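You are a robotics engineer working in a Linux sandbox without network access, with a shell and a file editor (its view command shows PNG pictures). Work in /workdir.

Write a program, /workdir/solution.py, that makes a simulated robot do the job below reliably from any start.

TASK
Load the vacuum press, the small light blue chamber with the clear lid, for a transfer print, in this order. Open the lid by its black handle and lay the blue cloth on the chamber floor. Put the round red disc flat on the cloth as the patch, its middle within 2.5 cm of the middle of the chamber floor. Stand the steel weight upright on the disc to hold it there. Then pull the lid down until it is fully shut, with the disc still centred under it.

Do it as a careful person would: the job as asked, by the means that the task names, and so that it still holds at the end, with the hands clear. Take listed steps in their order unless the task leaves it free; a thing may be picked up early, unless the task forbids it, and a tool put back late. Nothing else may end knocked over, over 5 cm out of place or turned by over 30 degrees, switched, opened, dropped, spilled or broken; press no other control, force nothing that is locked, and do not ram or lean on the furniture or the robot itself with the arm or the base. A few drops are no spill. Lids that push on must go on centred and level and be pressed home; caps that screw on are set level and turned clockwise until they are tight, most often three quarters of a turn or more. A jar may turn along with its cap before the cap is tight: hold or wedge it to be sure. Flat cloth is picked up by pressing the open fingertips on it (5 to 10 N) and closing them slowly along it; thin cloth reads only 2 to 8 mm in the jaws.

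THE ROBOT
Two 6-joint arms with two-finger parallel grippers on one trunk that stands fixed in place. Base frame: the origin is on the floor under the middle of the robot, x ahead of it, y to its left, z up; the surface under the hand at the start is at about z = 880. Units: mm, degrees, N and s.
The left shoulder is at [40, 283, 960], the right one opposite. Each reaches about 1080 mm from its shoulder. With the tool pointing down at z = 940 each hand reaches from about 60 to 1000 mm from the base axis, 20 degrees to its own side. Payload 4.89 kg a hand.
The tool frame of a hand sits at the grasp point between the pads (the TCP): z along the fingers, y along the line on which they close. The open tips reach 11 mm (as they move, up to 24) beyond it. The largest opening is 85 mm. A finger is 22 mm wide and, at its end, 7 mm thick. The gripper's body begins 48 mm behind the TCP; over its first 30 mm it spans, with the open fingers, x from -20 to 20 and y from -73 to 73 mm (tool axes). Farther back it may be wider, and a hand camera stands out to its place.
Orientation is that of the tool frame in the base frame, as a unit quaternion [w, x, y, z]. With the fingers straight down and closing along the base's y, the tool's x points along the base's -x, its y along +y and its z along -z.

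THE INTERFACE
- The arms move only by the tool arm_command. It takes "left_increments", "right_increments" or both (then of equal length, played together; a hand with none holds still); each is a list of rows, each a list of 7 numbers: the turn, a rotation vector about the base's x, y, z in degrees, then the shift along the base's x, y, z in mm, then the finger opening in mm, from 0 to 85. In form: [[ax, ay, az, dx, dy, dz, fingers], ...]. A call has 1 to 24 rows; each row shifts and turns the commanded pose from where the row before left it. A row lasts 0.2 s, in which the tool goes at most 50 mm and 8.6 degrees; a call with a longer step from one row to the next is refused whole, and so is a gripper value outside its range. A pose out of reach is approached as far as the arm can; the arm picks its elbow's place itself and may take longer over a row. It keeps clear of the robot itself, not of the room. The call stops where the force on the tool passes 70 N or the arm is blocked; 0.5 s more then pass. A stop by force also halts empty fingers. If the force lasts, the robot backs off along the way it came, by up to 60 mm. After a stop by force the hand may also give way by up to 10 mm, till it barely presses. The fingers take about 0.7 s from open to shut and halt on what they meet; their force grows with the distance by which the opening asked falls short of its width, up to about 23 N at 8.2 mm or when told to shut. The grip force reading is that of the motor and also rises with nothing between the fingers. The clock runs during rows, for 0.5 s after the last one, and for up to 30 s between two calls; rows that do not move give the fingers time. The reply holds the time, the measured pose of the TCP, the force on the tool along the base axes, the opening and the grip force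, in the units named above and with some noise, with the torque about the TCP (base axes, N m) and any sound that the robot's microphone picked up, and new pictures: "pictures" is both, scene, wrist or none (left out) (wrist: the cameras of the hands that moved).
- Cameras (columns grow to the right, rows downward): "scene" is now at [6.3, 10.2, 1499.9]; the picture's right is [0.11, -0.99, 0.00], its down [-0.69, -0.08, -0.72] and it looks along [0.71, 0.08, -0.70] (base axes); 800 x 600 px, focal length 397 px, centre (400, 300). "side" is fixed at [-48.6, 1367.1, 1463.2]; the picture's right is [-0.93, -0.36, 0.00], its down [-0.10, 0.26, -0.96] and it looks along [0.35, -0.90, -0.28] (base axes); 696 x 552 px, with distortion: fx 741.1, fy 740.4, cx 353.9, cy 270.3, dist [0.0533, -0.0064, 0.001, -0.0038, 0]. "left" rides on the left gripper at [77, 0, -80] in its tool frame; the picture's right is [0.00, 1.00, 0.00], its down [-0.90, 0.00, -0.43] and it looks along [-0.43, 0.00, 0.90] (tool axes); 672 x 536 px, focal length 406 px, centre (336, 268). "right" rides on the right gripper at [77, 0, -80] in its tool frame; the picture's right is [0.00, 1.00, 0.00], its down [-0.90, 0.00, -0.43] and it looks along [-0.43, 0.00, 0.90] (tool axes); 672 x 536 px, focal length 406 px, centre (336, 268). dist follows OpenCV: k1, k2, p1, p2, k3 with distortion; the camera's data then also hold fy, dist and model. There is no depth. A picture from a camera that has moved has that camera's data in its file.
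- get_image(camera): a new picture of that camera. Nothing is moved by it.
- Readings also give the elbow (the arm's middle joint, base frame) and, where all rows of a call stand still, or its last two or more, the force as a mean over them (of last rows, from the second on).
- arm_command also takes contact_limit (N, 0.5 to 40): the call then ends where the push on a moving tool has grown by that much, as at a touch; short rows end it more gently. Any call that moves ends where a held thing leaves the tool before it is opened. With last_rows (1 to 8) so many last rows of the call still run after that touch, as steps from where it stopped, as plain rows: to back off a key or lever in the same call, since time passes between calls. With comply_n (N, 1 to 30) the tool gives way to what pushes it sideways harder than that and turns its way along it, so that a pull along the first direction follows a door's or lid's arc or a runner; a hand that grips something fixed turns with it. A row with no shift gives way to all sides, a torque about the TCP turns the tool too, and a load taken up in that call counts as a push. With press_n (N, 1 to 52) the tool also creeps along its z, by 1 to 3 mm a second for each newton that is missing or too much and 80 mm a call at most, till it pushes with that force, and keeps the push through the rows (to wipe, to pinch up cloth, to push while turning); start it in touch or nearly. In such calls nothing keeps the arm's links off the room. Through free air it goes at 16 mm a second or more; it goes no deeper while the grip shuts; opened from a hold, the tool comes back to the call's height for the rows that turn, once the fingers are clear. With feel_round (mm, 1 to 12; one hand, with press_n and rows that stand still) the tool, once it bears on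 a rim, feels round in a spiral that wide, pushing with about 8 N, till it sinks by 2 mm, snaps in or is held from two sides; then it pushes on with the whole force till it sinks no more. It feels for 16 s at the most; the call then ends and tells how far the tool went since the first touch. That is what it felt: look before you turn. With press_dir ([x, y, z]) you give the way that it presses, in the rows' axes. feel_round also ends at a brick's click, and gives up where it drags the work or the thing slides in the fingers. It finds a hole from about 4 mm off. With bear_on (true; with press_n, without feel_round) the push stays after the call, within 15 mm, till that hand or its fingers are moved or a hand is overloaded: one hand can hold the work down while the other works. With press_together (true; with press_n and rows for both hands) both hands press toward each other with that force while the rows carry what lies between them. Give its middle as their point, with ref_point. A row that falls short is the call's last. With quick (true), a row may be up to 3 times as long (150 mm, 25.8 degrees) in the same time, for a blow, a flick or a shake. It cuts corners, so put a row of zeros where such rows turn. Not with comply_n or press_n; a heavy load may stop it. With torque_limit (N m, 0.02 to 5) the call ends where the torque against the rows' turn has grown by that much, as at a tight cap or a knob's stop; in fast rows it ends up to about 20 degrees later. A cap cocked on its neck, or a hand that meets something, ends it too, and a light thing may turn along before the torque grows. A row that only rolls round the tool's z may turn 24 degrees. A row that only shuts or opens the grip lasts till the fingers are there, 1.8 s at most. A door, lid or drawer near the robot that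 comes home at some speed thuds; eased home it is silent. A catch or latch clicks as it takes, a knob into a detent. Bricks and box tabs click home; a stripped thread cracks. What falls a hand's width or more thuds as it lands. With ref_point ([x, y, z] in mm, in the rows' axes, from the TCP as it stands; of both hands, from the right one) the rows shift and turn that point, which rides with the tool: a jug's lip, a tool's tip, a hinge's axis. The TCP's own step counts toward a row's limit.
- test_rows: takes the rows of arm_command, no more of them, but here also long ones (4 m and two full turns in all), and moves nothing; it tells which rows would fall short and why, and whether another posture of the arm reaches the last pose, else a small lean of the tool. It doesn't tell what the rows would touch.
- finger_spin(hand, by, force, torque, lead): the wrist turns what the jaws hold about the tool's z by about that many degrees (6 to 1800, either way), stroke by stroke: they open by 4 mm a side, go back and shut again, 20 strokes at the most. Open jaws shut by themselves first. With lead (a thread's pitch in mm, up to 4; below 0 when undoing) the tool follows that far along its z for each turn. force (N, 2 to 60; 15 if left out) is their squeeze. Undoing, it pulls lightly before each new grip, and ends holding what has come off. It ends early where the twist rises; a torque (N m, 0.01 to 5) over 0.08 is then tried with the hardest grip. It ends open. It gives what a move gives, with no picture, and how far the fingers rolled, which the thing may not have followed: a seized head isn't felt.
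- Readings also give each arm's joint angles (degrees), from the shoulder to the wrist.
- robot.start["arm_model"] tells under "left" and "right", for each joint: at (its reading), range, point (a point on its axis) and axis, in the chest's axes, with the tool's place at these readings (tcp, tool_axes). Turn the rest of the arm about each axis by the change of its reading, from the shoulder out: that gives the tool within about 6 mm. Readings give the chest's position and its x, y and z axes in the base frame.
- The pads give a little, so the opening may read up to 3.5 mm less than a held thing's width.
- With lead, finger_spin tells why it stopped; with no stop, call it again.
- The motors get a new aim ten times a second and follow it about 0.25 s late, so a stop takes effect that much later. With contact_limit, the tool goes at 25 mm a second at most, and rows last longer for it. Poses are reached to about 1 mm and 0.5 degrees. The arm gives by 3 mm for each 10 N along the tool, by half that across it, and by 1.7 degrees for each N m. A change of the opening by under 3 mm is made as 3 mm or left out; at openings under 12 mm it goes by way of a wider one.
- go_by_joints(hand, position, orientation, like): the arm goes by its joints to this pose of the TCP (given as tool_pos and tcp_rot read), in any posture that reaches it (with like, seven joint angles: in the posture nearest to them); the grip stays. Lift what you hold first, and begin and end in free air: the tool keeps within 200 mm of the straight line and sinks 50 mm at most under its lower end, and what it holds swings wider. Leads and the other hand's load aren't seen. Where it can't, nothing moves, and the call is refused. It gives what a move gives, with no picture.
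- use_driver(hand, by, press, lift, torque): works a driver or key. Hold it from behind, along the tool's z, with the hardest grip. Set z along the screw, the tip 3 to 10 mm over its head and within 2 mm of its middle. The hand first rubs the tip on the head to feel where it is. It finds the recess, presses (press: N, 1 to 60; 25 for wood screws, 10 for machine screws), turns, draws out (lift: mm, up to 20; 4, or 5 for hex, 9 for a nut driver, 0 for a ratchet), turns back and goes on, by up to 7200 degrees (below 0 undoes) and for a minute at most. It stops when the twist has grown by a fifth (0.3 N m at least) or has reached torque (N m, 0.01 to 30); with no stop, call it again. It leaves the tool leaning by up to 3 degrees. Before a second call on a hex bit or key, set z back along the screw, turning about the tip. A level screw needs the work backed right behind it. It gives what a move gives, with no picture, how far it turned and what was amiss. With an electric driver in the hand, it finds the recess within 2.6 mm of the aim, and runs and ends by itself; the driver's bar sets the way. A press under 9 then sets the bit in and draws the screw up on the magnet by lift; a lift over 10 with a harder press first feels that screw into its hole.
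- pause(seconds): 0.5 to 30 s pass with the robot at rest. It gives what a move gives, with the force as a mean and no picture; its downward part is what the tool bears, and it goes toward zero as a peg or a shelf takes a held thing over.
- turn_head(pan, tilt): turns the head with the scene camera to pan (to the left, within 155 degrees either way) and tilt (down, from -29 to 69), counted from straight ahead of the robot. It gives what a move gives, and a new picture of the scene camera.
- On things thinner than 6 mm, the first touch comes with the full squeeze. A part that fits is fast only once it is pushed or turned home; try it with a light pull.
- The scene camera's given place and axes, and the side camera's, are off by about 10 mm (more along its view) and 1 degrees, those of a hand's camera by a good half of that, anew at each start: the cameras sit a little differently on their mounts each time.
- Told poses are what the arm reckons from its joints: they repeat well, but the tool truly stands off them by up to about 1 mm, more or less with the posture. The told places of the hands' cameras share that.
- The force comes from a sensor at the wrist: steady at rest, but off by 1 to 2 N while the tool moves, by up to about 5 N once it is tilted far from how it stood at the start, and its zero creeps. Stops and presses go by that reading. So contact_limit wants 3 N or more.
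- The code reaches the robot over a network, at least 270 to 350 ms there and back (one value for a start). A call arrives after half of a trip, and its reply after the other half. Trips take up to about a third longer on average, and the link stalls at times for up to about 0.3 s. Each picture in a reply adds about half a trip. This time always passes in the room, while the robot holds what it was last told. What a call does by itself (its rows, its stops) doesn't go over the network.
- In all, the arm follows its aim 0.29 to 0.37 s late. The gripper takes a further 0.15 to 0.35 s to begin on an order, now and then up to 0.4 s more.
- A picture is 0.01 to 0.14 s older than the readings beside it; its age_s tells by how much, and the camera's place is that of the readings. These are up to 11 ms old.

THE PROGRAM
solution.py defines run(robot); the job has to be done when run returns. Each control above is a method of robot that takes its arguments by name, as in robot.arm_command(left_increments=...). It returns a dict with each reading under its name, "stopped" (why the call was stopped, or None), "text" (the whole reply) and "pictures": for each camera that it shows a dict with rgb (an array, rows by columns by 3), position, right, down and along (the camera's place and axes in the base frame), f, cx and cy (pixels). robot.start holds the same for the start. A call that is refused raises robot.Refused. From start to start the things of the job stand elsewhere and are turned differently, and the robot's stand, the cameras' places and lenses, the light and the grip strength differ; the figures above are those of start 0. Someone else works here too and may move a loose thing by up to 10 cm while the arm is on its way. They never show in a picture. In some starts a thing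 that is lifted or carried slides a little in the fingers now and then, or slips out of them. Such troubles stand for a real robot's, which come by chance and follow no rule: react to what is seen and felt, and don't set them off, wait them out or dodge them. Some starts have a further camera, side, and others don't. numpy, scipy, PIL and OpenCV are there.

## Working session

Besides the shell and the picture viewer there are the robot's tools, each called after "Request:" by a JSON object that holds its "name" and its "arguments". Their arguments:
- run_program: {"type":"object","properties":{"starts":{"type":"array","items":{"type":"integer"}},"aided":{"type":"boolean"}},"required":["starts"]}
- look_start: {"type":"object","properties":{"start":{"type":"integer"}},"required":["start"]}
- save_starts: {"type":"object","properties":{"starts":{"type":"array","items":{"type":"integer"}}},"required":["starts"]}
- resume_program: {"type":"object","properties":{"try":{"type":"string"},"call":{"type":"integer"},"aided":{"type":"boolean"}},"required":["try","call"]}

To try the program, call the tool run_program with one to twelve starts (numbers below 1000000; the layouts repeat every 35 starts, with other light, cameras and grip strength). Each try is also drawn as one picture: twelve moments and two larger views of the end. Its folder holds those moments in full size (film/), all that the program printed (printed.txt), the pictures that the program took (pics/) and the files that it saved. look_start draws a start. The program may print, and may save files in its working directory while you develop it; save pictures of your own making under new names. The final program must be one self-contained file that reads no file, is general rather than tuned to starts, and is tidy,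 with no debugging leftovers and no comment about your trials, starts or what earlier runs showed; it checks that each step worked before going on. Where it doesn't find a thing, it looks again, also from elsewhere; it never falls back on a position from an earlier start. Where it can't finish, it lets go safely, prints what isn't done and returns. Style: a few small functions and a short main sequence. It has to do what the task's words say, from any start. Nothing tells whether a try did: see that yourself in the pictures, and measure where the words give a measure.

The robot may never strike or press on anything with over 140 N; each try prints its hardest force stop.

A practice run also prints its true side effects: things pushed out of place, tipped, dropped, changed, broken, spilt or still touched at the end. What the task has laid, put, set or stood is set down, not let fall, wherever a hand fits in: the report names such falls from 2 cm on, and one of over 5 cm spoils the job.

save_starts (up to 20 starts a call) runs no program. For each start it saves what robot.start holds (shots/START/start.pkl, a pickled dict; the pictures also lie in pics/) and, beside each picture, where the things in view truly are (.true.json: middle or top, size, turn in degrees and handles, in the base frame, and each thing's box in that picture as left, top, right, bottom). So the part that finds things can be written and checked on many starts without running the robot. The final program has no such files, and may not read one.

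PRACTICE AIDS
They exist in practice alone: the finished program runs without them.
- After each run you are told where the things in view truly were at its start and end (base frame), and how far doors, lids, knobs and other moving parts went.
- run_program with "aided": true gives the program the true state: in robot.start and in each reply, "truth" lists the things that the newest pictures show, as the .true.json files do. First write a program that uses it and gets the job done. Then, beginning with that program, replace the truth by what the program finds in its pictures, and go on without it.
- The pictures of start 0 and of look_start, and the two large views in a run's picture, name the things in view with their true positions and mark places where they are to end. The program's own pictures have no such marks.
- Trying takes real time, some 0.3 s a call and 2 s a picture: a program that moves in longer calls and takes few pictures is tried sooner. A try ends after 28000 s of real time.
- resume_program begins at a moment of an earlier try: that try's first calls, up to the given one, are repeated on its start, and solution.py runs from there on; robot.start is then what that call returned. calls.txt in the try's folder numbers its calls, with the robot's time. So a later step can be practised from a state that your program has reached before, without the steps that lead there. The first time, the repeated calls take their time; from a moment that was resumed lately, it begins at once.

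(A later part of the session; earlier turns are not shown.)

View /workdir/v/a.jpg

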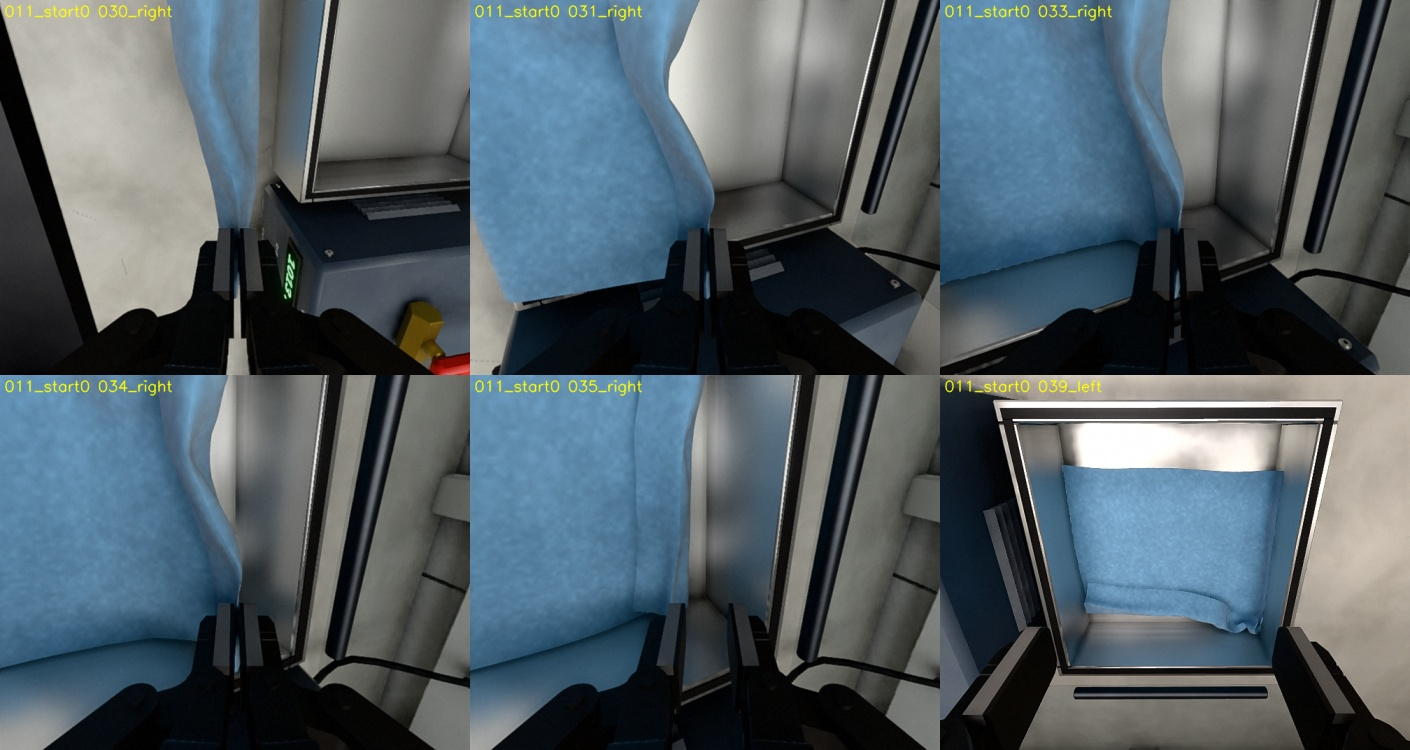

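```bash
cd /workdir; ls; ls dev runs; cat dev/lib0.py; cat dev/lid0.py; cat dev/c5.py
```

```text
camu.py
dev
kin.py
kin2.py
kin3.py
mont.py
pics
runs
shots
solution.py
start0
truth.py
v
dev:
c1.py
c2.py
c3.py
c4.py
c5.py
e1.py
e2.py
e3.py
e4.py
lib0.py
lid0.py

runs:
003_start0
004_start0
005_start0
005_start4
006_start0
006_start1
006_start4
007_start0
008_start0
009_start0
010_start0
011_start0
import numpy as np, cv2, pickle
from scipy.spatial.transform import Rotation as Rot
np.set_printoptions(precision=1,suppress=True,linewidth=200)
DOWN=Rot.from_quat([0,1,0,0])
def ori(yaw=0,pitch=0,roll=0):
    # yaw about z first, then lean: pitch>0 points fingers ahead, roll>0 points fingers to +y
    return Rot.from_euler('x',roll,degrees=True)*Rot.from_euler('y',-pitch,degrees=True)*Rot.from_euler('z',yaw,degrees=True)*DOWN
class Arm:
    def __init__(s,robot,side):
        s.robot=robot;s.side=side;s.r=robot.start;s.w=min(85,s.r[side+'_width'])
    @property
    def pos(s): return np.array(s.r[s.side+'_tool_pos'])
    @property
    def rot(s):
        w,x,y,z=s.r[s.side+'_tcp_rot'];return Rot.from_quat([x,y,z,w])
    @property
    def force(s): return np.array(s.r[s.side+'_contact_force'])
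    @property
    def width(s): return s.r[s.side+'_width']
    def rows(s,rows,**kw):
        for i in range(0,len(rows),24):
            k=dict(kw)
            if i+24<len(rows): k.pop('pictures',None)
            s.r=s.robot.arm_command(**{s.side+'_increments':[[float(v) for v in r] for r in rows[i:i+24]]},**k)
            if s.r['stopped']: break
        return s.r
    def path(s,poses,w=None,step=40,turn=7,**kw):
        if w is not None: s.w=w
        p,R=s.pos,s.rot;rows=[]
        for q,Q in poses:
            q=p if q is None else np.array(q,float);Q=R if Q is None else Q
            d=q-p;a=np.degrees((Q*R.inv()).as_rotvec())
            n=max(1,int(np.ceil(max(np.linalg.norm(d)/step,np.linalg.norm(a)/turn))))
            rows+=[[*(a/n),*(d/n),s.w]]*n
            p,R=q,Q
        return s.rows(rows,**kw)
    def go(s,p=None,R=None,**kw): return s.path([(p,R)],**kw)
    def by(s,d,**kw): return s.go(s.pos+d,**kw)
    def grip(s,w,**kw):
        s.w=w;return s.rows([[0]*6+[w]],**kw)
    def log(s,tag=''):
        r=s.r;print(tag,'t',r['t'],s.pos,'z',s.rot.apply([0,0,100]),'F',s.force,'T',r[s.side+'_torque'],'w',s.width,r[s.side+'_finger_force'],'stop',r['stopped'],'J',r[s.side+'_joint angles'])
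def thing(r,name):
    for t in r.get('truth',[]):
        if t['name']==name: return t
def show(r,*names):
    for n in names:
        t=thing(r,n)
        if t: print('   ',{k:v for k,v in t.items() if k not in('box','size','axis','moves','shut_open','own_corners')})
def cl(r,F,tag=''):
    t=thing(r,'lens cloth')
    if t: print('  cloth',tag,np.array(t['centre'])-F,(np.array(t['own_corners'])-F).astype(int).tolist(),'top',t['top_z']-900,'open',t['lies_open'])
def both(L,R,poses,w=None,step=30,turn=6,**kw):
    if w is not None: L.w=R.w=w
    cur=[(L.pos,L.rot),(R.pos,R.rot)];rows=[[],[]]
    for pp in poses:
        D=[(np.array(q)-p,np.degrees((Q*P.inv()).as_rotvec())) for (p,P),(q,Q) in zip(cur,pp)]
        n=max(1,int(np.ceil(max(max(np.linalg.norm(d)/step,np.linalg.norm(a)/turn) for d,a in D))))
        for k,A in enumerate((L,R)): rows[k]+=[[*map(float,D[k][1]/n),*map(float,D[k][0]/n),A.w]]*n
        cur=[(np.array(q),Q) for q,Q in pp]
    for i in range(0,len(rows[0]),24):
        k=dict(kw)
        if i+24<len(rows[0]):k.pop('pictures',None)
        L.r=R.r=L.robot.arm_command(left_increments=rows[0][i:i+24],right_increments=rows[1][i:i+24],**k)
        if L.r['stopped']:break
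    if 'short' in L.r['text']: print([l for l in L.r['text'].split('\n') if 'short' in l])
def pinch(A,w):
    A.by([0,0,-25],step=5,contact_limit=4)
    A.rows([[0]*6+[w]]*2+[[0]*6+[v] for v in np.linspace(w-5,0,6)]+[[0]*7]*2,press_n=7);A.w=0;A.log('pinch')
OPEN=84
def lidpose(F,th,off=0,g=-11,deep=9,roll=-67):
    pr=35+th*12/OPEN
    h=F+[113,g,82]+Rot.from_euler('y',th,degrees=True).apply([-198,0,36])
    Y=Rot.from_euler('y',th-pr,degrees=True)
    Q=Y*ori(90,0,roll-off*.23)
    return h-Q.apply([0,0,deep])+Y.apply([0,0,off]),Q
def openlid(robot,L,F):
    h,Q=lidpose(F,0,32)
    L.path([(h+[0,0,70],Q),(h,Q)],w=28)
    L.go(*lidpose(F,0),step=10);L.log()
    L.grip(0);L.log()
    for a,b in ((0,42),(42,84)):
        L.path([lidpose(F,t) for t in np.arange(a+3,b+.1,3)]);L.log(b)
    L.grip(26);L.log()
    L.go(*lidpose(F,OPEN,32),step=8);L.log()
    L.go(*lidpose(F,OPEN,32,g=135),step=25);L.log()
    L.path([(F+[-120,135,290],None)]);L.log()
    L.go(F+[-220,0,230],ori(0,0),w=85,pictures='both');L.log();show(L.r,'vacuum chamber lid')
def pinch2(A,w):
    A.by([0,0,-25],step=5,contact_limit=4)
    n=5
    A.rows([[0]*6+[w]]*2+[[0,0,0,0,0,0,v] for v in np.linspace(w,0,n+1)[1:]]+[[0]*7]*3,press_n=7);A.w=0;A.log('pinch')
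def run(robot):
    L=Arm(robot,'left');R=Arm(robot,'right')
    F=np.array(thing(robot.start,'vacuum chamber floor')['top'])
    c=np.array(thing(robot.start,'lens cloth')['corners'])
    a,b=c[0],c[1]  # near left, near right
    W=22
    pl=a+[21,-26,0];pr=b+[17,39,0]
    Q=ori(-90,0,0);QL=ori(-90,0,-27)
    both(L,R,[(([pl[0],pl[1],1050],Q),([pr[0],pr[1]-120,1050],Q))],w=W,step=45,turn=8)
    L.go([pl[0],pl[1],915],Q)
    pinch2(L,W)
    L.go(L.pos+[0,10,8],QL);R.r=L.r
    R.path([([pr[0],pr[1]-20,990],Q),([pr[0],pr[1],915],Q)],pictures='wrist');R.log()
    pinch2(R,W);L.r=R.r
    sep=L.pos[1]-R.pos[1]-3;print(sep)
    def at(x,z,pitch,y=-58):
        Y=Rot.from_euler('y',-pitch,degrees=True)
        return ((F+[x,y+sep,z],Y*QL),(F+[x,y,z],Y*Q))
    both(L,R,[at(-280,70,0),at(-190,195,10)],step=25,pictures='wrist');L.log();R.log();cl(L.r,F)
    both(L,R,[at(-100,180,15),at(-30,125,22)],step=15,pictures='wrist');cl(L.r,F)
    both(L,R,[at(20,97,25)],step=10,pictures='wrist');cl(L.r,F)
    both(L,R,[at(55,84,27)],step=10,pictures='both');L.log();R.log();cl(L.r,F)
    both(L,R,[at(55,84,27)]*4,w=18,pictures='wrist');L.log();R.log();cl(L.r,F)
    both(L,R,[at(35,130,27),at(-50,220,20)],step=20);cl(L.r,F)
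    R.path([(F+[-200,-250,330],None)]);L.r=R.r
    L.go(F+[-20,0,180],ori(0,0),w=85,pictures='wrist');L.log();cl(L.r,F)
```

```bash
cd /workdir; cat truth.py camu.py mont.py kin.py kin2.py; nproc; free -g
```

```text
import json,pickle,glob
def truth(s):
    T={}
    for f in glob.glob(f'shots/{s}/pics/*.true.json'):
        for t in json.load(open(f))['things']: T.setdefault(t['name'],t)
    return T
def start(s): return pickle.load(open(f'shots/{s}/start.pkl','rb'))
if __name__=='__main__':
  for s in range(35):
    T=truth(s);S=start(s)
    l=T['vacuum chamber lid'];f=T['vacuum chamber floor'];c=T['lens cloth']
    import numpy as np
    cc=np.array(c['own_corners']);e=cc[1]-cc[0]
    print(s,'floor',f['top'],f['size'],f['yaw'],'h',np.subtract(l['handles'][0],f['top']),'piv',np.subtract(l['pivot'],f['top']),l['axis'],l['shut_open'],'cloth',c['centre'],round(np.linalg.norm(e)),round(np.linalg.norm(cc[2]-cc[1])),round(np.degrees(np.arctan2(e[1],e[0]))),'disc',T.get('metal disc',{}).get('centre'),T.get('metal disc',{}).get('size'),'w',T.get('test weight',{}).get('centre'),T.get('test weight',{}).get('size'))
  for s in range(35):
    T=truth(s);S=start(s)
    print(s,S['left_tool_pos'],S['right_tool_pos'],S['head pan, tilt'],S['chest position'],list(S['pictures']),[n for n in T if n not in('vacuum chamber lid','vacuum chamber floor','lens cloth','metal disc','test weight','vent valve','vacuum pump switch','parts bin')])
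import json,cv2,numpy as np
np.set_printoptions(precision=1,suppress=True,linewidth=200)
def load(f):
    c=json.load(open(f[:-4]+'.json'))
    for k in('position','right','down','along'): c[k]=np.array(c[k])
    c['rgb']=cv2.imread(f)[:,:,::-1].copy();return c
def ray(c,u,v): return c['along']+c['right']*(u-c['cx'])/c['f']+c['down']*(v-c['cy'])/c['f']
def onz(c,u,v,z):
    d=ray(c,u,v);return c['position']+d*(z-c['position'][2])/d[2]
def onx(c,u,v,x):
    d=ray(c,u,v);return c['position']+d*(x-c['position'][0])/d[0]
def ortho(c,z,x0,x1,y0,y1,k=1):
    X,Y=np.meshgrid(np.arange(x1,x0,-1/k),np.arange(y1,y0,-1/k),indexing='ij')
    P=np.stack([X,Y,0*X+z],-1)-c['position'];d=P@c['along']
    return cv2.remap(c['rgb'],(P@c['right']/d*c['f']+c['cx']).astype('f4'),(P@c['down']/d*c['f']+c['cy']).astype('f4'),cv2.INTER_LINEAR)
import sys,cv2,numpy as np
# mont.py out cols scale files...
out,cols,sc=sys.argv[1],int(sys.argv[2]),float(sys.argv[3]);fs=sys.argv[4:]
W,H=int(672*sc),int(536*sc)
ims=[]
for f in fs:
    im=cv2.imread(f);k=min(W/im.shape[1],H/im.shape[0]);im=cv2.resize(im,None,fx=k,fy=k,interpolation=cv2.INTER_AREA if k<1 else cv2.INTER_CUBIC)
    c=np.zeros((H,W,3),np.uint8);c[:im.shape[0],:im.shape[1]]=im[:H,:W]
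    p=f.split('/');cv2.putText(c,(p[1] if len(p)>2 else '')+' '+p[-1][:-4],(4,16),0,.5,(0,255,255),1,cv2.LINE_AA);ims.append(c)
while len(ims)%cols: ims.append(np.zeros((H,W,3),np.uint8))
cv2.imwrite(out,np.vstack([np.hstack(ims[i:i+cols]) for i in range(0,len(ims),cols)]))
import pickle,numpy as np,sys
sys.path.insert(0,'dev')
from lib0 import ori,Rot
from scipy.optimize import least_squares
S=pickle.load(open('shots/0/start.pkl','rb'));M=S['arm_model'];CH=np.array([0,0,960.])
def fk(side,q):
    m=M[side];R=np.eye(3);t=np.zeros(3);pts=[];axs=[]
    for i in range(7):
        p=np.array(m['point'][i]);a=np.array(m['axis'][i]);pts.append(R@p+t+CH);axs.append(R@a)
        if i==2: continue
        Ri=Rot.from_rotvec(a/np.linalg.norm(a)*np.radians(q[i]-m['at'][i])).as_matrix()
        t=R@(p-Ri@p)+t;R=R@Ri
    return R@np.array(m['tcp'])+t+CH,R@np.array(m['tool_axes']).T,np.array(pts),np.array(axs)
def ik(side,p,R,q0=None):
    q0=np.array(M[side]['at']) if q0 is None else q0
    def f(q):
        P,Q,_,_=fk(side,q);return np.r_[P-p,300*(Rot.from_matrix(Q)*R.inv()).as_rotvec(),1e-3*(q-q0)]
    r=least_squares(f,q0);return r.x,np.linalg.norm(r.fun[:6])
def caps(side,q):
    P,Q,pt,ax=fk(side,q);z=Q[:,2];n=(pt[5]-pt[4]);n/=np.linalg.norm(n);m=pt[5]-pt[4];w=pt[5]-pt[4]
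    # pt4 wrist1, pt5 wrist2 (beside), tool line through P-242z
    w3=P-242*z
    return dict(fore=(pt[4]-0*n,pt[4]),w1=(pt[4]-55*n,pt[5]),w2=(pt[5],w3),w3=(w3-20*z,P-100*z))
def boxd(p,lo,hi): return np.linalg.norm(np.maximum(0,np.maximum(np.array(lo)-p,p-np.array(hi))),axis=-1)
def clear(side,q,lo,hi):
    P,Q,pt,ax=fk(side,q);z=Q[:,2];w3=P-242*z;n=(pt[5]-pt[4])/np.linalg.norm(pt[5]-pt[4]);u=(w3-pt[5])/np.linalg.norm(w3-pt[5])
    el=pt[3]+n*((pt[4]-pt[3])@n)
    segs=[(el,pt[4],45),(pt[4]-25*n,pt[5],48),(pt[5]-25*u,w3,48),(w3-25*z,P-100*z,48)]
    return [round(float(boxd(np.linspace(a,b,20),lo,hi).min()-r)) for a,b,r in segs]
if __name__=='__main__':
    from camu import *
    c=load('runs/003_start0/pics/013_scene.png')
    for x in (640,660): print(onx(c,430,308,x),onx(c,430,316,x),onx(c,430,330,x+100),onx(c,420,304,673))
    for F in ([568,157,900],[668,157,900],[568,208,900],[568,108,900]):
      F=np.array(F);print(F)
      for roll in (0,-30,-45):
        q=None
        for th,ph in ((0,45),(50,35),(85,25),(100,20)):
            h=F+[113,0,82]+Rot.from_euler('y',th,degrees=True).apply([-198,0,36])
            R=Rot.from_euler('y',-ph,degrees=True)*ori(-90,0,roll)
            q,e=ik('left',h,R,q);print(roll,th,ph,h.round(),q.round(),round(e),clear('left',q,F+[82,-2000,528],F+[400,2000,650]))
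from kin import *
from camu import *
c=load('runs/003_start0/pics/014_scene.png');print(c['rgb'].shape)
c=load('runs/003_start0/pics/013_scene.png');print(onz(c,429,505,880),onz(c,480,505,880),onz(c,200,466,880), onx(c,300,438,900),onx(c,300,462,900))
def grip_pts(w):
    P=[]
    a=w/2
    ext=13*np.sqrt(max(0,1-((a)/42.5)**2*1.0))
    sil=[((a,11+ext),(a+8,11+ext),11),((a+8,11+ext),(a+14,-22+ext),11),((a+14,-22+ext),(a+32,-40+ext),9),((a+32,-40+ext),(61+a*.25,-63-a*.5),9),((61+a*.25,-63-a*.5),(38,-90),12),((a,-30+ext),(20,-75),20)]
    for p,q,t in sil:
        for s in np.linspace(0,1,8):
            y,z=np.array(p)*(1-s)+np.array(q)*s
            for sx in(-1,1):
                for sy in(-1,1):P.append([sx*t,sy*y,z])
    for z in np.linspace(-78,-150,6):
        for t in np.linspace(0,6.28,16):P.append([40*np.cos(t),40*np.sin(t),z])
    for dx in(-20,22):
        for dy in(-22,22):
            for dz in(-35,8):P.append([77+dx,dy,-80+dz])
    return np.array(P)
if __name__=='__main__':
  for roll in (0,-45,-55,-65,-75):
    for g in (0,20):
        out=[]
        for pr in (0,20,30,40,50,60,70,80,90):
            R=Rot.from_euler('y',-pr,degrees=True)*ori(-90,0,roll)
            out.append([round(float(boxd(R.apply(grip_pts(w))+[-85,g,118],[-113,-106,70],[110,106,80]).min())) for w in(12,32)])
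        print(roll,g,out)
  for F in ([568,157,900],[668,157,900],[568,208,900],[568,108,900]):
      F=np.array(F);print(F)
      for roll,pr in ((-45,60),(-55,50),(-65,45)):
        q=None
        for th in (0,25,50,75,90,100):
            h=F+[113,15,82]+Rot.from_euler('y',th,degrees=True).apply([-198,0,36])
            R=Rot.from_euler('y',th-(20+(pr-20)*th/100),degrees=True)*ori(-90,0,roll)
            q,e=ik('left',h,R,q)
            if th in(0,50,90,100):print(roll,th,h.round(),q.round(),round(e),clear('left',q,F+[82,-2000,528],F+[400,2000,650]),clear('left',q,F+[345,-2000,0],F+[600,2000,650]))
2
               total        used        free      shared  buff/cache   available
Mem:               3           0           3           0           0           3
Swap:              0           0           0
```

View /workdir/start0/pics/000_scene.png

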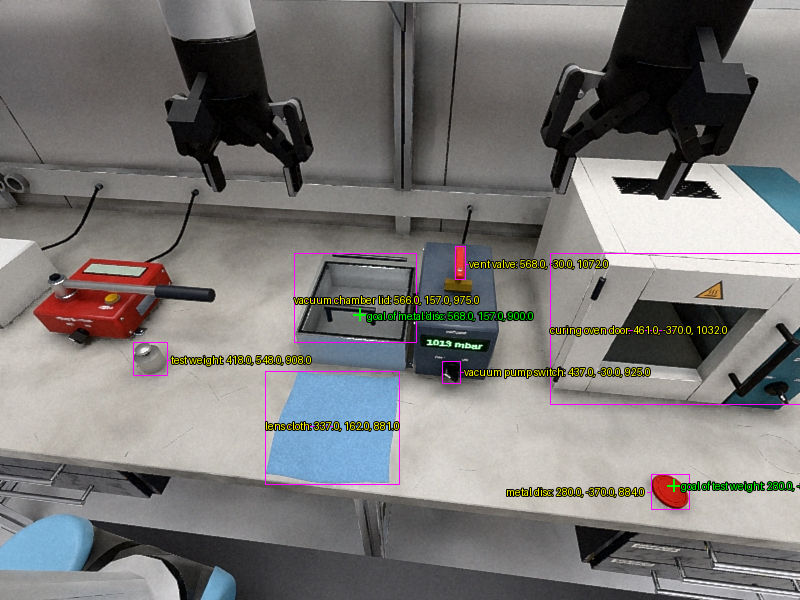

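```bash
cd /workdir; python truth.py | cut -c1-330; ls runs/011_start0 runs/011_start0/pics; tail -30 runs/011_start0/calls.txt | cut -c1-200
```

```text
0 floor [568.0, 157.0, 900.0] [160.0, 170.0] -90.0 h [-85.   0. 118.] piv [113. -17.  82.] [0.0, 1.0, 0.0] [0.0, 100.0] cloth [337.0, 162.0, 881.0] 198 199 92 disc [280.0, -370.0, 884.0] [50.0, 50.0, 8.0] w [418.0, 548.0, 908.0] [45.0, 45.0, 56.0]
1 floor [568.0, 208.0, 900.0] [160.0, 170.0] -90.0 h [-85.   0. 118.] piv [113. -18.  82.] [0.0, 1.0, 0.0] [0.0, 100.0] cloth [337.0, 212.0, 881.0] 197 199 92 disc [355.0, -112.0, 884.0] [50.0, 50.0, 8.0] w [252.0, 655.0, 908.0] [45.0, 45.0, 56.0]
2 floor [568.0, 157.0, 900.0] [160.0, 170.0] -90.0 h [-85.   0. 118.] piv [113. -17.  82.] [0.0, 1.0, 0.0] [0.0, 100.0] cloth [337.0, 162.0, 881.0] 198 199 92 disc [359.0, -164.0, 884.0] [50.0, 50.0, 8.0] w [255.0, 368.0, 908.0] [45.0, 45.0, 56.0]
3 floor [618.0, 207.0, 900.0] [160.0, 170.0] -90.0 h [-85.   0. 118.] piv [113. -17.  82.] [0.0, 1.0, 0.0] [0.0, 100.0] cloth [387.0, 212.0, 881.0] 198 199 92 disc [313.0, -5.0, 884.0] [50.0, 50.0, 8.0] w [516.0, 369.0, 908.0] [45.0, 45.0, 56.0]
4 floor [668.0, 158.0, 900.0] [160.0, 170.0] -90.0 h [-85.   0. 118.] piv [113. -18.  82.] [0.0, 1.0, 0.0] [0.0, 100.0] cloth [437.0, 162.0, 881.0] 197 199 92 disc [563.0, -135.0, 884.0] [50.0, 50.0, 8.0] w [558.0, 577.0, 908.0] [45.0, 45.0, 56.0]
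5 floor [568.0, 157.0, 900.0] [160.0, 170.0] -90.0 h [-85.   0. 118.] piv [113. -17.  82.] [0.0, 1.0, 0.0] [0.0, 100.0] cloth [337.0, 162.0, 881.0] 198 199 92 disc [406.0, -220.0, 884.0] [50.0, 50.0, 8.0] w [362.0, 494.0, 908.0] [45.0, 45.0, 56.0]
6 floor [568.0, 158.0, 900.0] [160.0, 170.0] -90.0 h [-85.   0. 118.] piv [113. -18.  82.] [0.0, 1.0, 0.0] [0.0, 100.0] cloth [337.0, 162.0, 881.0] 197 199 92 disc [378.0, 6.0, 884.0] [50.0, 50.0, 8.0] w [330.0, 458.0, 908.0] [45.0, 45.0, 56.0]
7 floor [618.0, 157.0, 900.0] [160.0, 170.0] -90.0 h [-85.   0. 118.] piv [113. -17.  82.] [0.0, 1.0, 0.0] [0.0, 100.0] cloth [387.0, 162.0, 881.0] 198 199 92 disc [364.0, -71.0, 884.0] [50.0, 50.0, 8.0] w [490.0, 395.0, 908.0] [45.0, 45.0, 56.0]
8 floor [568.0, 158.0, 900.0] [160.0, 170.0] -90.0 h [-85.   0. 118.] piv [113. -18.  82.] [0.0, 1.0, 0.0] [0.0, 100.0] cloth [337.0, 162.0, 881.0] 197 199 92 disc [298.0, -174.0, 884.0] [50.0, 50.0, 8.0] w [255.0, 558.0, 908.0] [45.0, 45.0, 56.0]
9 floor [568.0, 157.0, 900.0] [160.0, 170.0] -90.0 h [-85.   0. 118.] piv [113. -17.  82.] [0.0, 1.0, 0.0] [0.0, 100.0] cloth [337.0, 162.0, 881.0] 198 199 92 disc [397.0, 7.0, 884.0] [50.0, 50.0, 8.0] w [462.0, 370.0, 908.0] [45.0, 45.0, 56.0]
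10 floor [618.0, 157.0, 900.0] [160.0, 170.0] -90.0 h [-85.   0. 118.] piv [113. -17.  82.] [0.0, 1.0, 0.0] [0.0, 100.0] cloth [387.0, 162.0, 881.0] 198 199 92 disc [465.0, -173.0, 884.0] [50.0, 50.0, 8.0] w [384.0, 594.0, 908.0] [45.0, 45.0, 56.0]
11 floor [568.0, 157.0, 900.0] [160.0, 170.0] -90.0 h [-85.   0. 118.] piv [113. -17.  82.] [0.0, 1.0, 0.0] [0.0, 100.0] cloth [337.0, 162.0, 881.0] 198 199 92 disc [393.0, -134.0, 884.0] [50.0, 50.0, 8.0] w [470.0, 571.0, 908.0] [45.0, 45.0, 56.0]
12 floor [568.0, 157.0, 900.0] [160.0, 170.0] -90.0 h [-85.   0. 118.] piv [113. -17.  82.] [0.0, 1.0, 0.0] [0.0, 100.0] cloth [337.0, 162.0, 881.0] 198 199 92 disc [341.0, -118.0, 884.0] [50.0, 50.0, 8.0] w [259.0, 559.0, 908.0] [45.0, 45.0, 56.0]
13 floor [668.0, 157.0, 900.0] [160.0, 170.0] -90.0 h [-85.   0. 118.] piv [113. -17.  82.] [0.0, 1.0, 0.0] [0.0, 100.0] cloth [437.0, 162.0, 881.0] 198 199 92 disc [373.0, -247.0, 884.0] [50.0, 50.0, 8.0] w [445.0, 611.0, 908.0] [45.0, 45.0, 56.0]
14 floor [568.0, 157.0, 900.0] [160.0, 170.0] -90.0 h [-85.   0. 118.] piv [113. -17.  82.] [0.0, 1.0, 0.0] [0.0, 100.0] cloth [337.0, 162.0, 881.0] 198 199 92 disc [343.0, -204.0, 884.0] [50.0, 50.0, 8.0] w [319.0, 301.0, 908.0] [45.0, 45.0, 56.0]
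15 floor [568.0, 108.0, 900.0] [160.0, 170.0] -90.0 h [-85.   0. 118.] piv [113. -18.  82.] [0.0, 1.0, 0.0] [0.0, 100.0] cloth [337.0, 112.0, 881.0] 197 199 92 disc [282.0, -17.0, 884.0] [50.0, 50.0, 8.0] w [375.0, 370.0, 908.0] [45.0, 45.0, 56.0]
16 floor [618.0, 108.0, 900.0] [160.0, 170.0] -90.0 h [-85.   0. 118.] piv [113. -18.  82.] [0.0, 1.0, 0.0] [0.0, 100.0] cloth [387.0, 112.0, 881.0] 197 199 92 disc [322.0, -79.0, 884.0] [50.0, 50.0, 8.0] w [462.0, 331.0, 908.0] [45.0, 45.0, 56.0]
17 floor [568.0, 157.0, 900.0] [160.0, 170.0] -90.0 h [-85.   0. 118.] piv [113. -17.  82.] [0.0, 1.0, 0.0] [0.0, 100.0] cloth [337.0, 162.0, 881.0] 198 199 92 disc [365.0, -205.0, 884.0] [50.0, 50.0, 8.0] w [370.0, 335.0, 908.0] [45.0, 45.0, 56.0]
18 floor [618.0, 108.0, 900.0] [160.0, 170.0] -90.0 h [-85.   0. 118.] piv [113. -18.  82.] [0.0, 1.0, 0.0] [0.0, 100.0] cloth [387.0, 112.0, 881.0] 198 199 92 disc [332.0, -93.0, 884.0] [50.0, 50.0, 8.0] w [341.0, 473.0, 908.0] [45.0, 45.0, 56.0]
19 floor [568.0, 157.0, 900.0] [160.0, 170.0] -90.0 h [-85.   0. 118.] piv [113. -17.  82.] [0.0, 1.0, 0.0] [0.0, 100.0] cloth [337.0, 162.0, 881.0] 198 199 92 disc [395.0, -122.0, 884.0] [50.0, 50.0, 8.0] w [332.0, 491.0, 908.0] [45.0, 45.0, 56.0]
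20 floor [568.0, 108.0, 900.0] [160.0, 170.0] -90.0 h [-85.   0. 118.] piv [113. -18.  82.] [0.0, 1.0, 0.0] [0.0, 100.0] cloth [337.0, 112.0, 881.0] 197 199 92 disc [334.0, -110.0, 884.0] [50.0, 50.0, 8.0] w [411.0, 317.0, 908.0] [45.0, 45.0, 56.0]
21 floor [568.0, 158.0, 900.0] [160.0, 170.0] -90.0 h [-85.   0. 118.] piv [113. -18.  82.] [0.0, 1.0, 0.0] [0.0, 100.0] cloth [337.0, 162.0, 881.0] 197 199 92 disc [301.0, -120.0, 884.0] [50.0, 50.0, 8.0] w [446.0, 450.0, 908.0] [45.0, 45.0, 56.0]
22 floor [568.0, 157.0, 900.0] [160.0, 170.0] -90.0 h [-85.   0. 118.] piv [113. -17.  82.] [0.0, 1.0, 0.0] [0.0, 100.0] cloth [337.0, 162.0, 881.0] 198 199 92 disc [347.0, -37.0, 884.0] [50.0, 50.0, 8.0] w [318.0, 464.0, 908.0] [45.0, 45.0, 56.0]
23 floor [568.0, 157.0, 900.0] [160.0, 170.0] -90.0 h [-85.   0. 118.] piv [113. -17.  82.] [0.0, 1.0, 0.0] [0.0, 100.0] cloth [337.0, 162.0, 881.0] 198 199 92 disc [416.0, -235.0, 884.0] [50.0, 50.0, 8.0] w [293.0, 361.0, 908.0] [45.0, 45.0, 56.0]
24 floor [618.0, 158.0, 900.0] [160.0, 170.0] -90.0 h [-85.   0. 118.] piv [113. -18.  82.] [0.0, 1.0, 0.0] [0.0, 100.0] cloth [387.0, 162.0, 881.0] 197 199 92 disc [390.0, 7.0, 884.0] [50.0, 50.0, 8.0] w [344.0, 610.0, 908.0] [45.0, 45.0, 56.0]
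25 floor [568.0, 208.0, 900.0] [160.0, 170.0] -90.0 h [-85.   0. 118.] piv [113. -18.  82.] [0.0, 1.0, 0.0] [0.0, 100.0] cloth [337.0, 212.0, 881.0] 197 199 92 disc [275.0, 73.0, 884.0] [50.0, 50.0, 8.0] w [360.0, 684.0, 908.0] [45.0, 45.0, 56.0]
26 floor [618.0, 108.0, 900.0] [160.0, 170.0] -90.0 h [-85.   0. 118.] piv [113. -18.  82.] [0.0, 1.0, 0.0] [0.0, 100.0] cloth [387.0, 112.0, 881.0] 197 199 92 disc [339.0, -101.0, 884.0] [50.0, 50.0, 8.0] w [335.0, 355.0, 908.0] [45.0, 45.0, 56.0]
27 floor [568.0, 158.0, 900.0] [160.0, 170.0] -90.0 h [-85.   0. 118.] piv [113. -18.  82.] [0.0, 1.0, 0.0] [0.0, 100.0] cloth [337.0, 162.0, 881.0] 197 199 92 disc [376.0, -259.0, 884.0] [50.0, 50.0, 8.0] w [336.0, 390.0, 908.0] [45.0, 45.0, 56.0]
28 floor [568.0, 158.0, 900.0] [160.0, 170.0] -90.0 h [-85.   0. 118.] piv [113. -18.  82.] [0.0, 1.0, 0.0] [0.0, 100.0] cloth [337.0, 162.0, 881.0] 197 199 92 disc [361.0, -279.0, 884.0] [50.0, 50.0, 8.0] w [437.0, 585.0, 908.0] [45.0, 45.0, 56.0]
29 floor [568.0, 157.0, 900.0] [160.0, 170.0] -90.0 h [-85.   0. 118.] piv [113. -17.  82.] [0.0, 1.0, 0.0] [0.0, 100.0] cloth [337.0, 162.0, 881.0] 198 199 92 disc [367.0, -277.0, 884.0] [50.0, 50.0, 8.0] w [396.0, 295.0, 908.0] [45.0, 45.0, 56.0]
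30 floor [618.0, 108.0, 900.0] [160.0, 170.0] -90.0 h [-85.   0. 118.] piv [113. -18.  82.] [0.0, 1.0, 0.0] [0.0, 100.0] cloth [387.0, 112.0, 881.0] 197 199 92 disc [442.0, -152.0, 884.0] [50.0, 50.0, 8.0] w [411.0, 330.0, 908.0] [45.0, 45.0, 56.0]
31 floor [568.0, 157.0, 900.0] [160.0, 170.0] -90.0 h [-85.   0. 118.] piv [113. -17.  82.] [0.0, 1.0, 0.0] [0.0, 100.0] cloth [337.0, 162.0, 881.0] 198 199 92 disc [286.0, -251.0, 884.0] [50.0, 50.0, 8.0] w [456.0, 569.0, 908.0] [45.0, 45.0, 56.0]
32 floor [618.0, 157.0, 900.0] [160.0, 170.0] -90.0 h [-85.   0. 118.] piv [113. -17.  82.] [0.0, 1.0, 0.0] [0.0, 100.0] cloth [387.0, 162.0, 881.0] 198 199 92 disc [359.0, -161.0, 884.0] [50.0, 50.0, 8.0] w [383.0, 305.0, 908.0] [45.0, 45.0, 56.0]
33 floor [568.0, 157.0, 900.0] [160.0, 170.0] -90.0 h [-85.   0. 118.] piv [113. -17.  82.] [0.0, 1.0, 0.0] [0.0, 100.0] cloth [337.0, 162.0, 881.0] 198 199 92 disc [371.0, -285.0, 884.0] [50.0, 50.0, 8.0] w [403.0, 427.0, 908.0] [45.0, 45.0, 56.0]
34 floor [568.0, 157.0, 900.0] [160.0, 170.0] -90.0 h [-85.   0. 118.] piv [113. -17.  82.] [0.0, 1.0, 0.0] [0.0, 100.0] cloth [337.0, 162.0, 881.0] 198 199 92 disc [283.0, -84.0, 884.0] [50.0, 50.0, 8.0] w [415.0, 395.0, 908.0] [45.0, 45.0, 56.0]
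0 [412.9, 233.5, 1290.1] [360.4, -144.2, 1339.8] [6.3, 44.1] [0.0, 0.0, 960.2] ['scene', 'right', 'left', 'side'] ['curing oven door']
1 [433.9, 355.4, 1290.0] [377.8, -88.5, 1290.0] [27.4, 48.2] [-0.1, 0.1, 960.0] ['scene', 'right', 'left', 'side'] ['curing oven door', 'torque arm']
2 [387.9, 273.1, 1290.3] [378.9, -83.7, 1290.1] [20.2, 44.3] [-0.1, 0.2, 959.9] ['scene', 'right', 'left', 'side'] ['curing oven door']
3 [340.0, 330.6, 1372.9] [379.3, -81.8, 1290.4] [7.7, 43.3] [-0.1, -0.1, 959.9] ['scene', 'right', 'left', 'side'] ['curing oven door']
4 [333.7, 197.4, 1346.9] [365.0, -131.4, 1336.3] [17.2, 43.1] [0.0, -0.1, 960.1] ['scene', 'right', 'left', 'side'] ['curing oven door']
5 [339.0, 188.5, 1356.7] [372.6, -109.4, 1327.8] [15.5, 47.3] [0.0, 0.1, 959.9] ['scene', 'right', 'left', 'side'] ['curing oven door']
6 [420.3, 371.0, 1290.4] [380.9, -73.7, 1312.3] [18.4, 43.4] [-0.0, -0.1, 959.9] ['scene', 'right', 'left', 'side'] ['torque arm', 'curing oven door']
7 [379.8, 284.9, 1289.8] [379.0, -82.7, 1290.1] [27.0, 47.5] [0.1, -0.1, 960.0] ['scene', 'right', 'left', 'side'] ['curing oven door']
8 [323.0, 215.2, 1345.9] [367.8, -121.3, 1289.2] [19.5, 47.9] [0.0, 0.2, 959.9] ['scene', 'right', 'left', 'side'] ['curing oven door']
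9 [407.8, 242.6, 1289.9] [382.0, -69.1, 1289.8] [16.1, 50.2] [0.0, 0.2, 960.1] ['scene', 'right', 'left', 'side'] ['curing oven door']
10 [394.9, 262.6, 1290.1] [371.7, -111.2, 1289.9] [16.5, 44.8] [-0.1, 0.2, 960.0] ['scene', 'right', 'left', 'side'] ['curing oven door']
11 [370.3, 296.7, 1344.5] [378.2, -88.1, 1289.6] [31.7, 50.1] [0.1, 0.2, 960.0] ['scene', 'right', 'left', 'side'] ['curing oven door']
12 [342.1, 183.0, 1350.1] [385.2, -44.9, 1345.2] [30.5, 49.3] [-0.3, 0.1, 959.8] ['scene', 'right', 'left', 'side'] []
13 [342.1, 182.9, 1361.8] [373.9, -104.7, 1290.3] [12.6, 40.1] [-0.1, -0.1, 960.1] ['scene', 'right', 'left', 'side'] ['curing oven door']
14 [411.1, 236.3, 1290.1] [383.5, -282.0, 1290.1] [3.1, 45.1] [0.0, 0.1, 960.0] ['scene', 'right', 'left', 'side'] ['curing oven door', 'oven temperature dial', 'curing oven power switch']
15 [392.2, 268.0, 1290.3] [373.9, -103.9, 1290.1] [9.4, 47.0] [-0.2, 0.3, 959.9] ['scene', 'right', 'left', 'side'] ['curing oven door', 'torque arm']
16 [341.9, 183.3, 1290.0] [379.5, -84.7, 1340.9] [27.4, 43.8] [-0.2, -0.1, 960.0] ['scene', 'right', 'left', 'side'] []
17 [343.5, 180.2, 1325.9] [376.6, -93.4, 1289.9] [0.4, 44.9] [0.1, 0.0, 960.0] ['scene', 'right', 'left', 'side'] ['curing oven door']
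18 [414.2, 231.3, 1290.1] [378.2, -87.5, 1312.5] [25.1, 50.8] [0.1, -0.2, 959.9] ['scene', 'right', 'left', 'side'] []
19 [340.7, 185.3, 1342.5] [384.6, -52.9, 1290.1] [22.4, 47.4] [0.0, -0.0, 960.1] ['scene', 'right', 'left', 'side'] ['curing oven door']
20 [330.3, 204.1, 1323.5] [361.0, -142.2, 1289.7] [1.6, 50.3] [0.1, -0.1, 960.1] ['scene', 'right', 'left', 'side'] ['curing oven door']
21 [397.1, 259.4, 1290.1] [385.3, -50.3, 1333.2] [24.0, 51.4] [-0.2, 0.2, 960.0] ['scene', 'right', 'left', 'side'] ['curing oven door']
22 [409.1, 239.1, 1290.4] [376.9, -92.5, 1290.1] [27.5, 53.3] [-0.1, -0.0, 960.1] ['scene', 'right', 'left', 'side'] ['curing oven door']
23 [408.2, 241.5, 1290.3] [373.7, -104.1, 1290.0] [1.7, 49.1] [0.0, 0.0, 960.0] ['scene', 'right', 'left', 'side'] ['curing oven door']
24 [337.4, 191.7, 1340.8] [385.8, -40.8, 1290.0] [26.8, 47.5] [-0.1, -0.1, 959.9] ['scene', 'right', 'left', 'side'] ['curing oven door']
25 [428.1, 361.7, 1289.7] [386.5, -32.3, 1290.1] [31.0, 50.1] [-0.0, -0.0, 960.1] ['scene', 'right', 'left', 'side'] ['curing oven door', 'torque arm']
26 [415.6, 228.6, 1290.3] [367.1, -123.5, 1290.3] [10.3, 47.5] [-0.0, 0.0, 960.1] ['scene', 'right', 'left', 'side'] ['curing oven door']
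27 [347.8, 172.7, 1323.5] [380.5, -75.7, 1335.6] [1.3, 49.5] [-0.1, 0.1, 959.9] ['scene', 'right', 'left', 'side'] ['curing oven door']
28 [341.8, 184.4, 1289.8] [376.6, -93.7, 1348.5] [9.5, 46.5] [0.1, 0.0, 960.0] ['scene', 'right', 'left', 'side'] ['curing oven door']
29 [384.0, 279.0, 1332.3] [380.7, -76.7, 1337.2] [3.3, 45.8] [-0.0, 0.1, 960.1] ['scene', 'right', 'left', 'side'] ['curing oven door']
30 [357.2, 152.0, 1289.8] [358.1, -148.5, 1289.3] [17.4, 48.5] [0.1, 0.1, 960.0] ['scene', 'right', 'left', 'side'] ['curing oven door']
31 [344.8, 177.5, 1290.3] [376.0, -96.8, 1289.5] [9.3, 47.7] [-0.0, 0.0, 960.1] ['scene', 'right', 'left', 'side'] ['curing oven door']
32 [344.7, 178.2, 1342.7] [370.0, -115.8, 1289.8] [-5.6, 39.2] [-0.0, 0.1, 960.0] ['scene', 'right', 'left', 'side'] ['curing oven door']
33 [337.0, 192.6, 1316.0] [375.1, -100.2, 1315.1] [7.9, 49.8] [-0.1, 0.0, 960.1] ['scene', 'right', 'left', 'side'] ['curing oven door']
34 [317.2, 223.8, 1345.9] [382.6, -65.7, 1290.0] [34.1, 52.5] [0.3, -0.0, 960.0] ['scene', 'right', 'left', 'side'] ['curing oven door']
runs/011_start0:
calls.txt
film
film.png
pics
printed.txt
solution.py

runs/011_start0/pics:
017_left.json
017_left.png
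017_scene.json
017_scene.png
025_right.json
025_right.png
030_left.json
030_left.png
030_right.json
030_right.png
031_left.json
031_left.png
031_right.json
031_right.png
033_left.json
033_left.png
033_right.json
033_right.png
034_left.json
034_left.png
034_right.json
034_right.png
034_scene.json
034_scene.png
035_left.json
035_left.png
035_right.json
035_right.png
039_left.json
039_left.png
1 2.3 s arm_command
2 6.5 s arm_command
3 8.3 s arm_command
4 10.1 s arm_command
5 13.8 s arm_command
6 17.6 s arm_command
7 19.9 s arm_command
8 21.6 s arm_command
9 23.8 s arm_command
10 26.2 s arm_command
11 31.2 s arm_command
12 34.9 s arm_command
13 36.7 s arm_command
14 38.3 s arm_command
15 46.5 s arm_command
16 48.9 s arm_command
17 50.9 s arm_command
18 52.8 s arm_command
19 61.5 s arm_command
20 64.5 s arm_command
21 68.4 s arm_command
22 70.9 s arm_command
23 73.0 s arm_command
24 75.2 s arm_command
25 78.5 s arm_command
26 80.9 s arm_command
27 84.8 s arm_command
```

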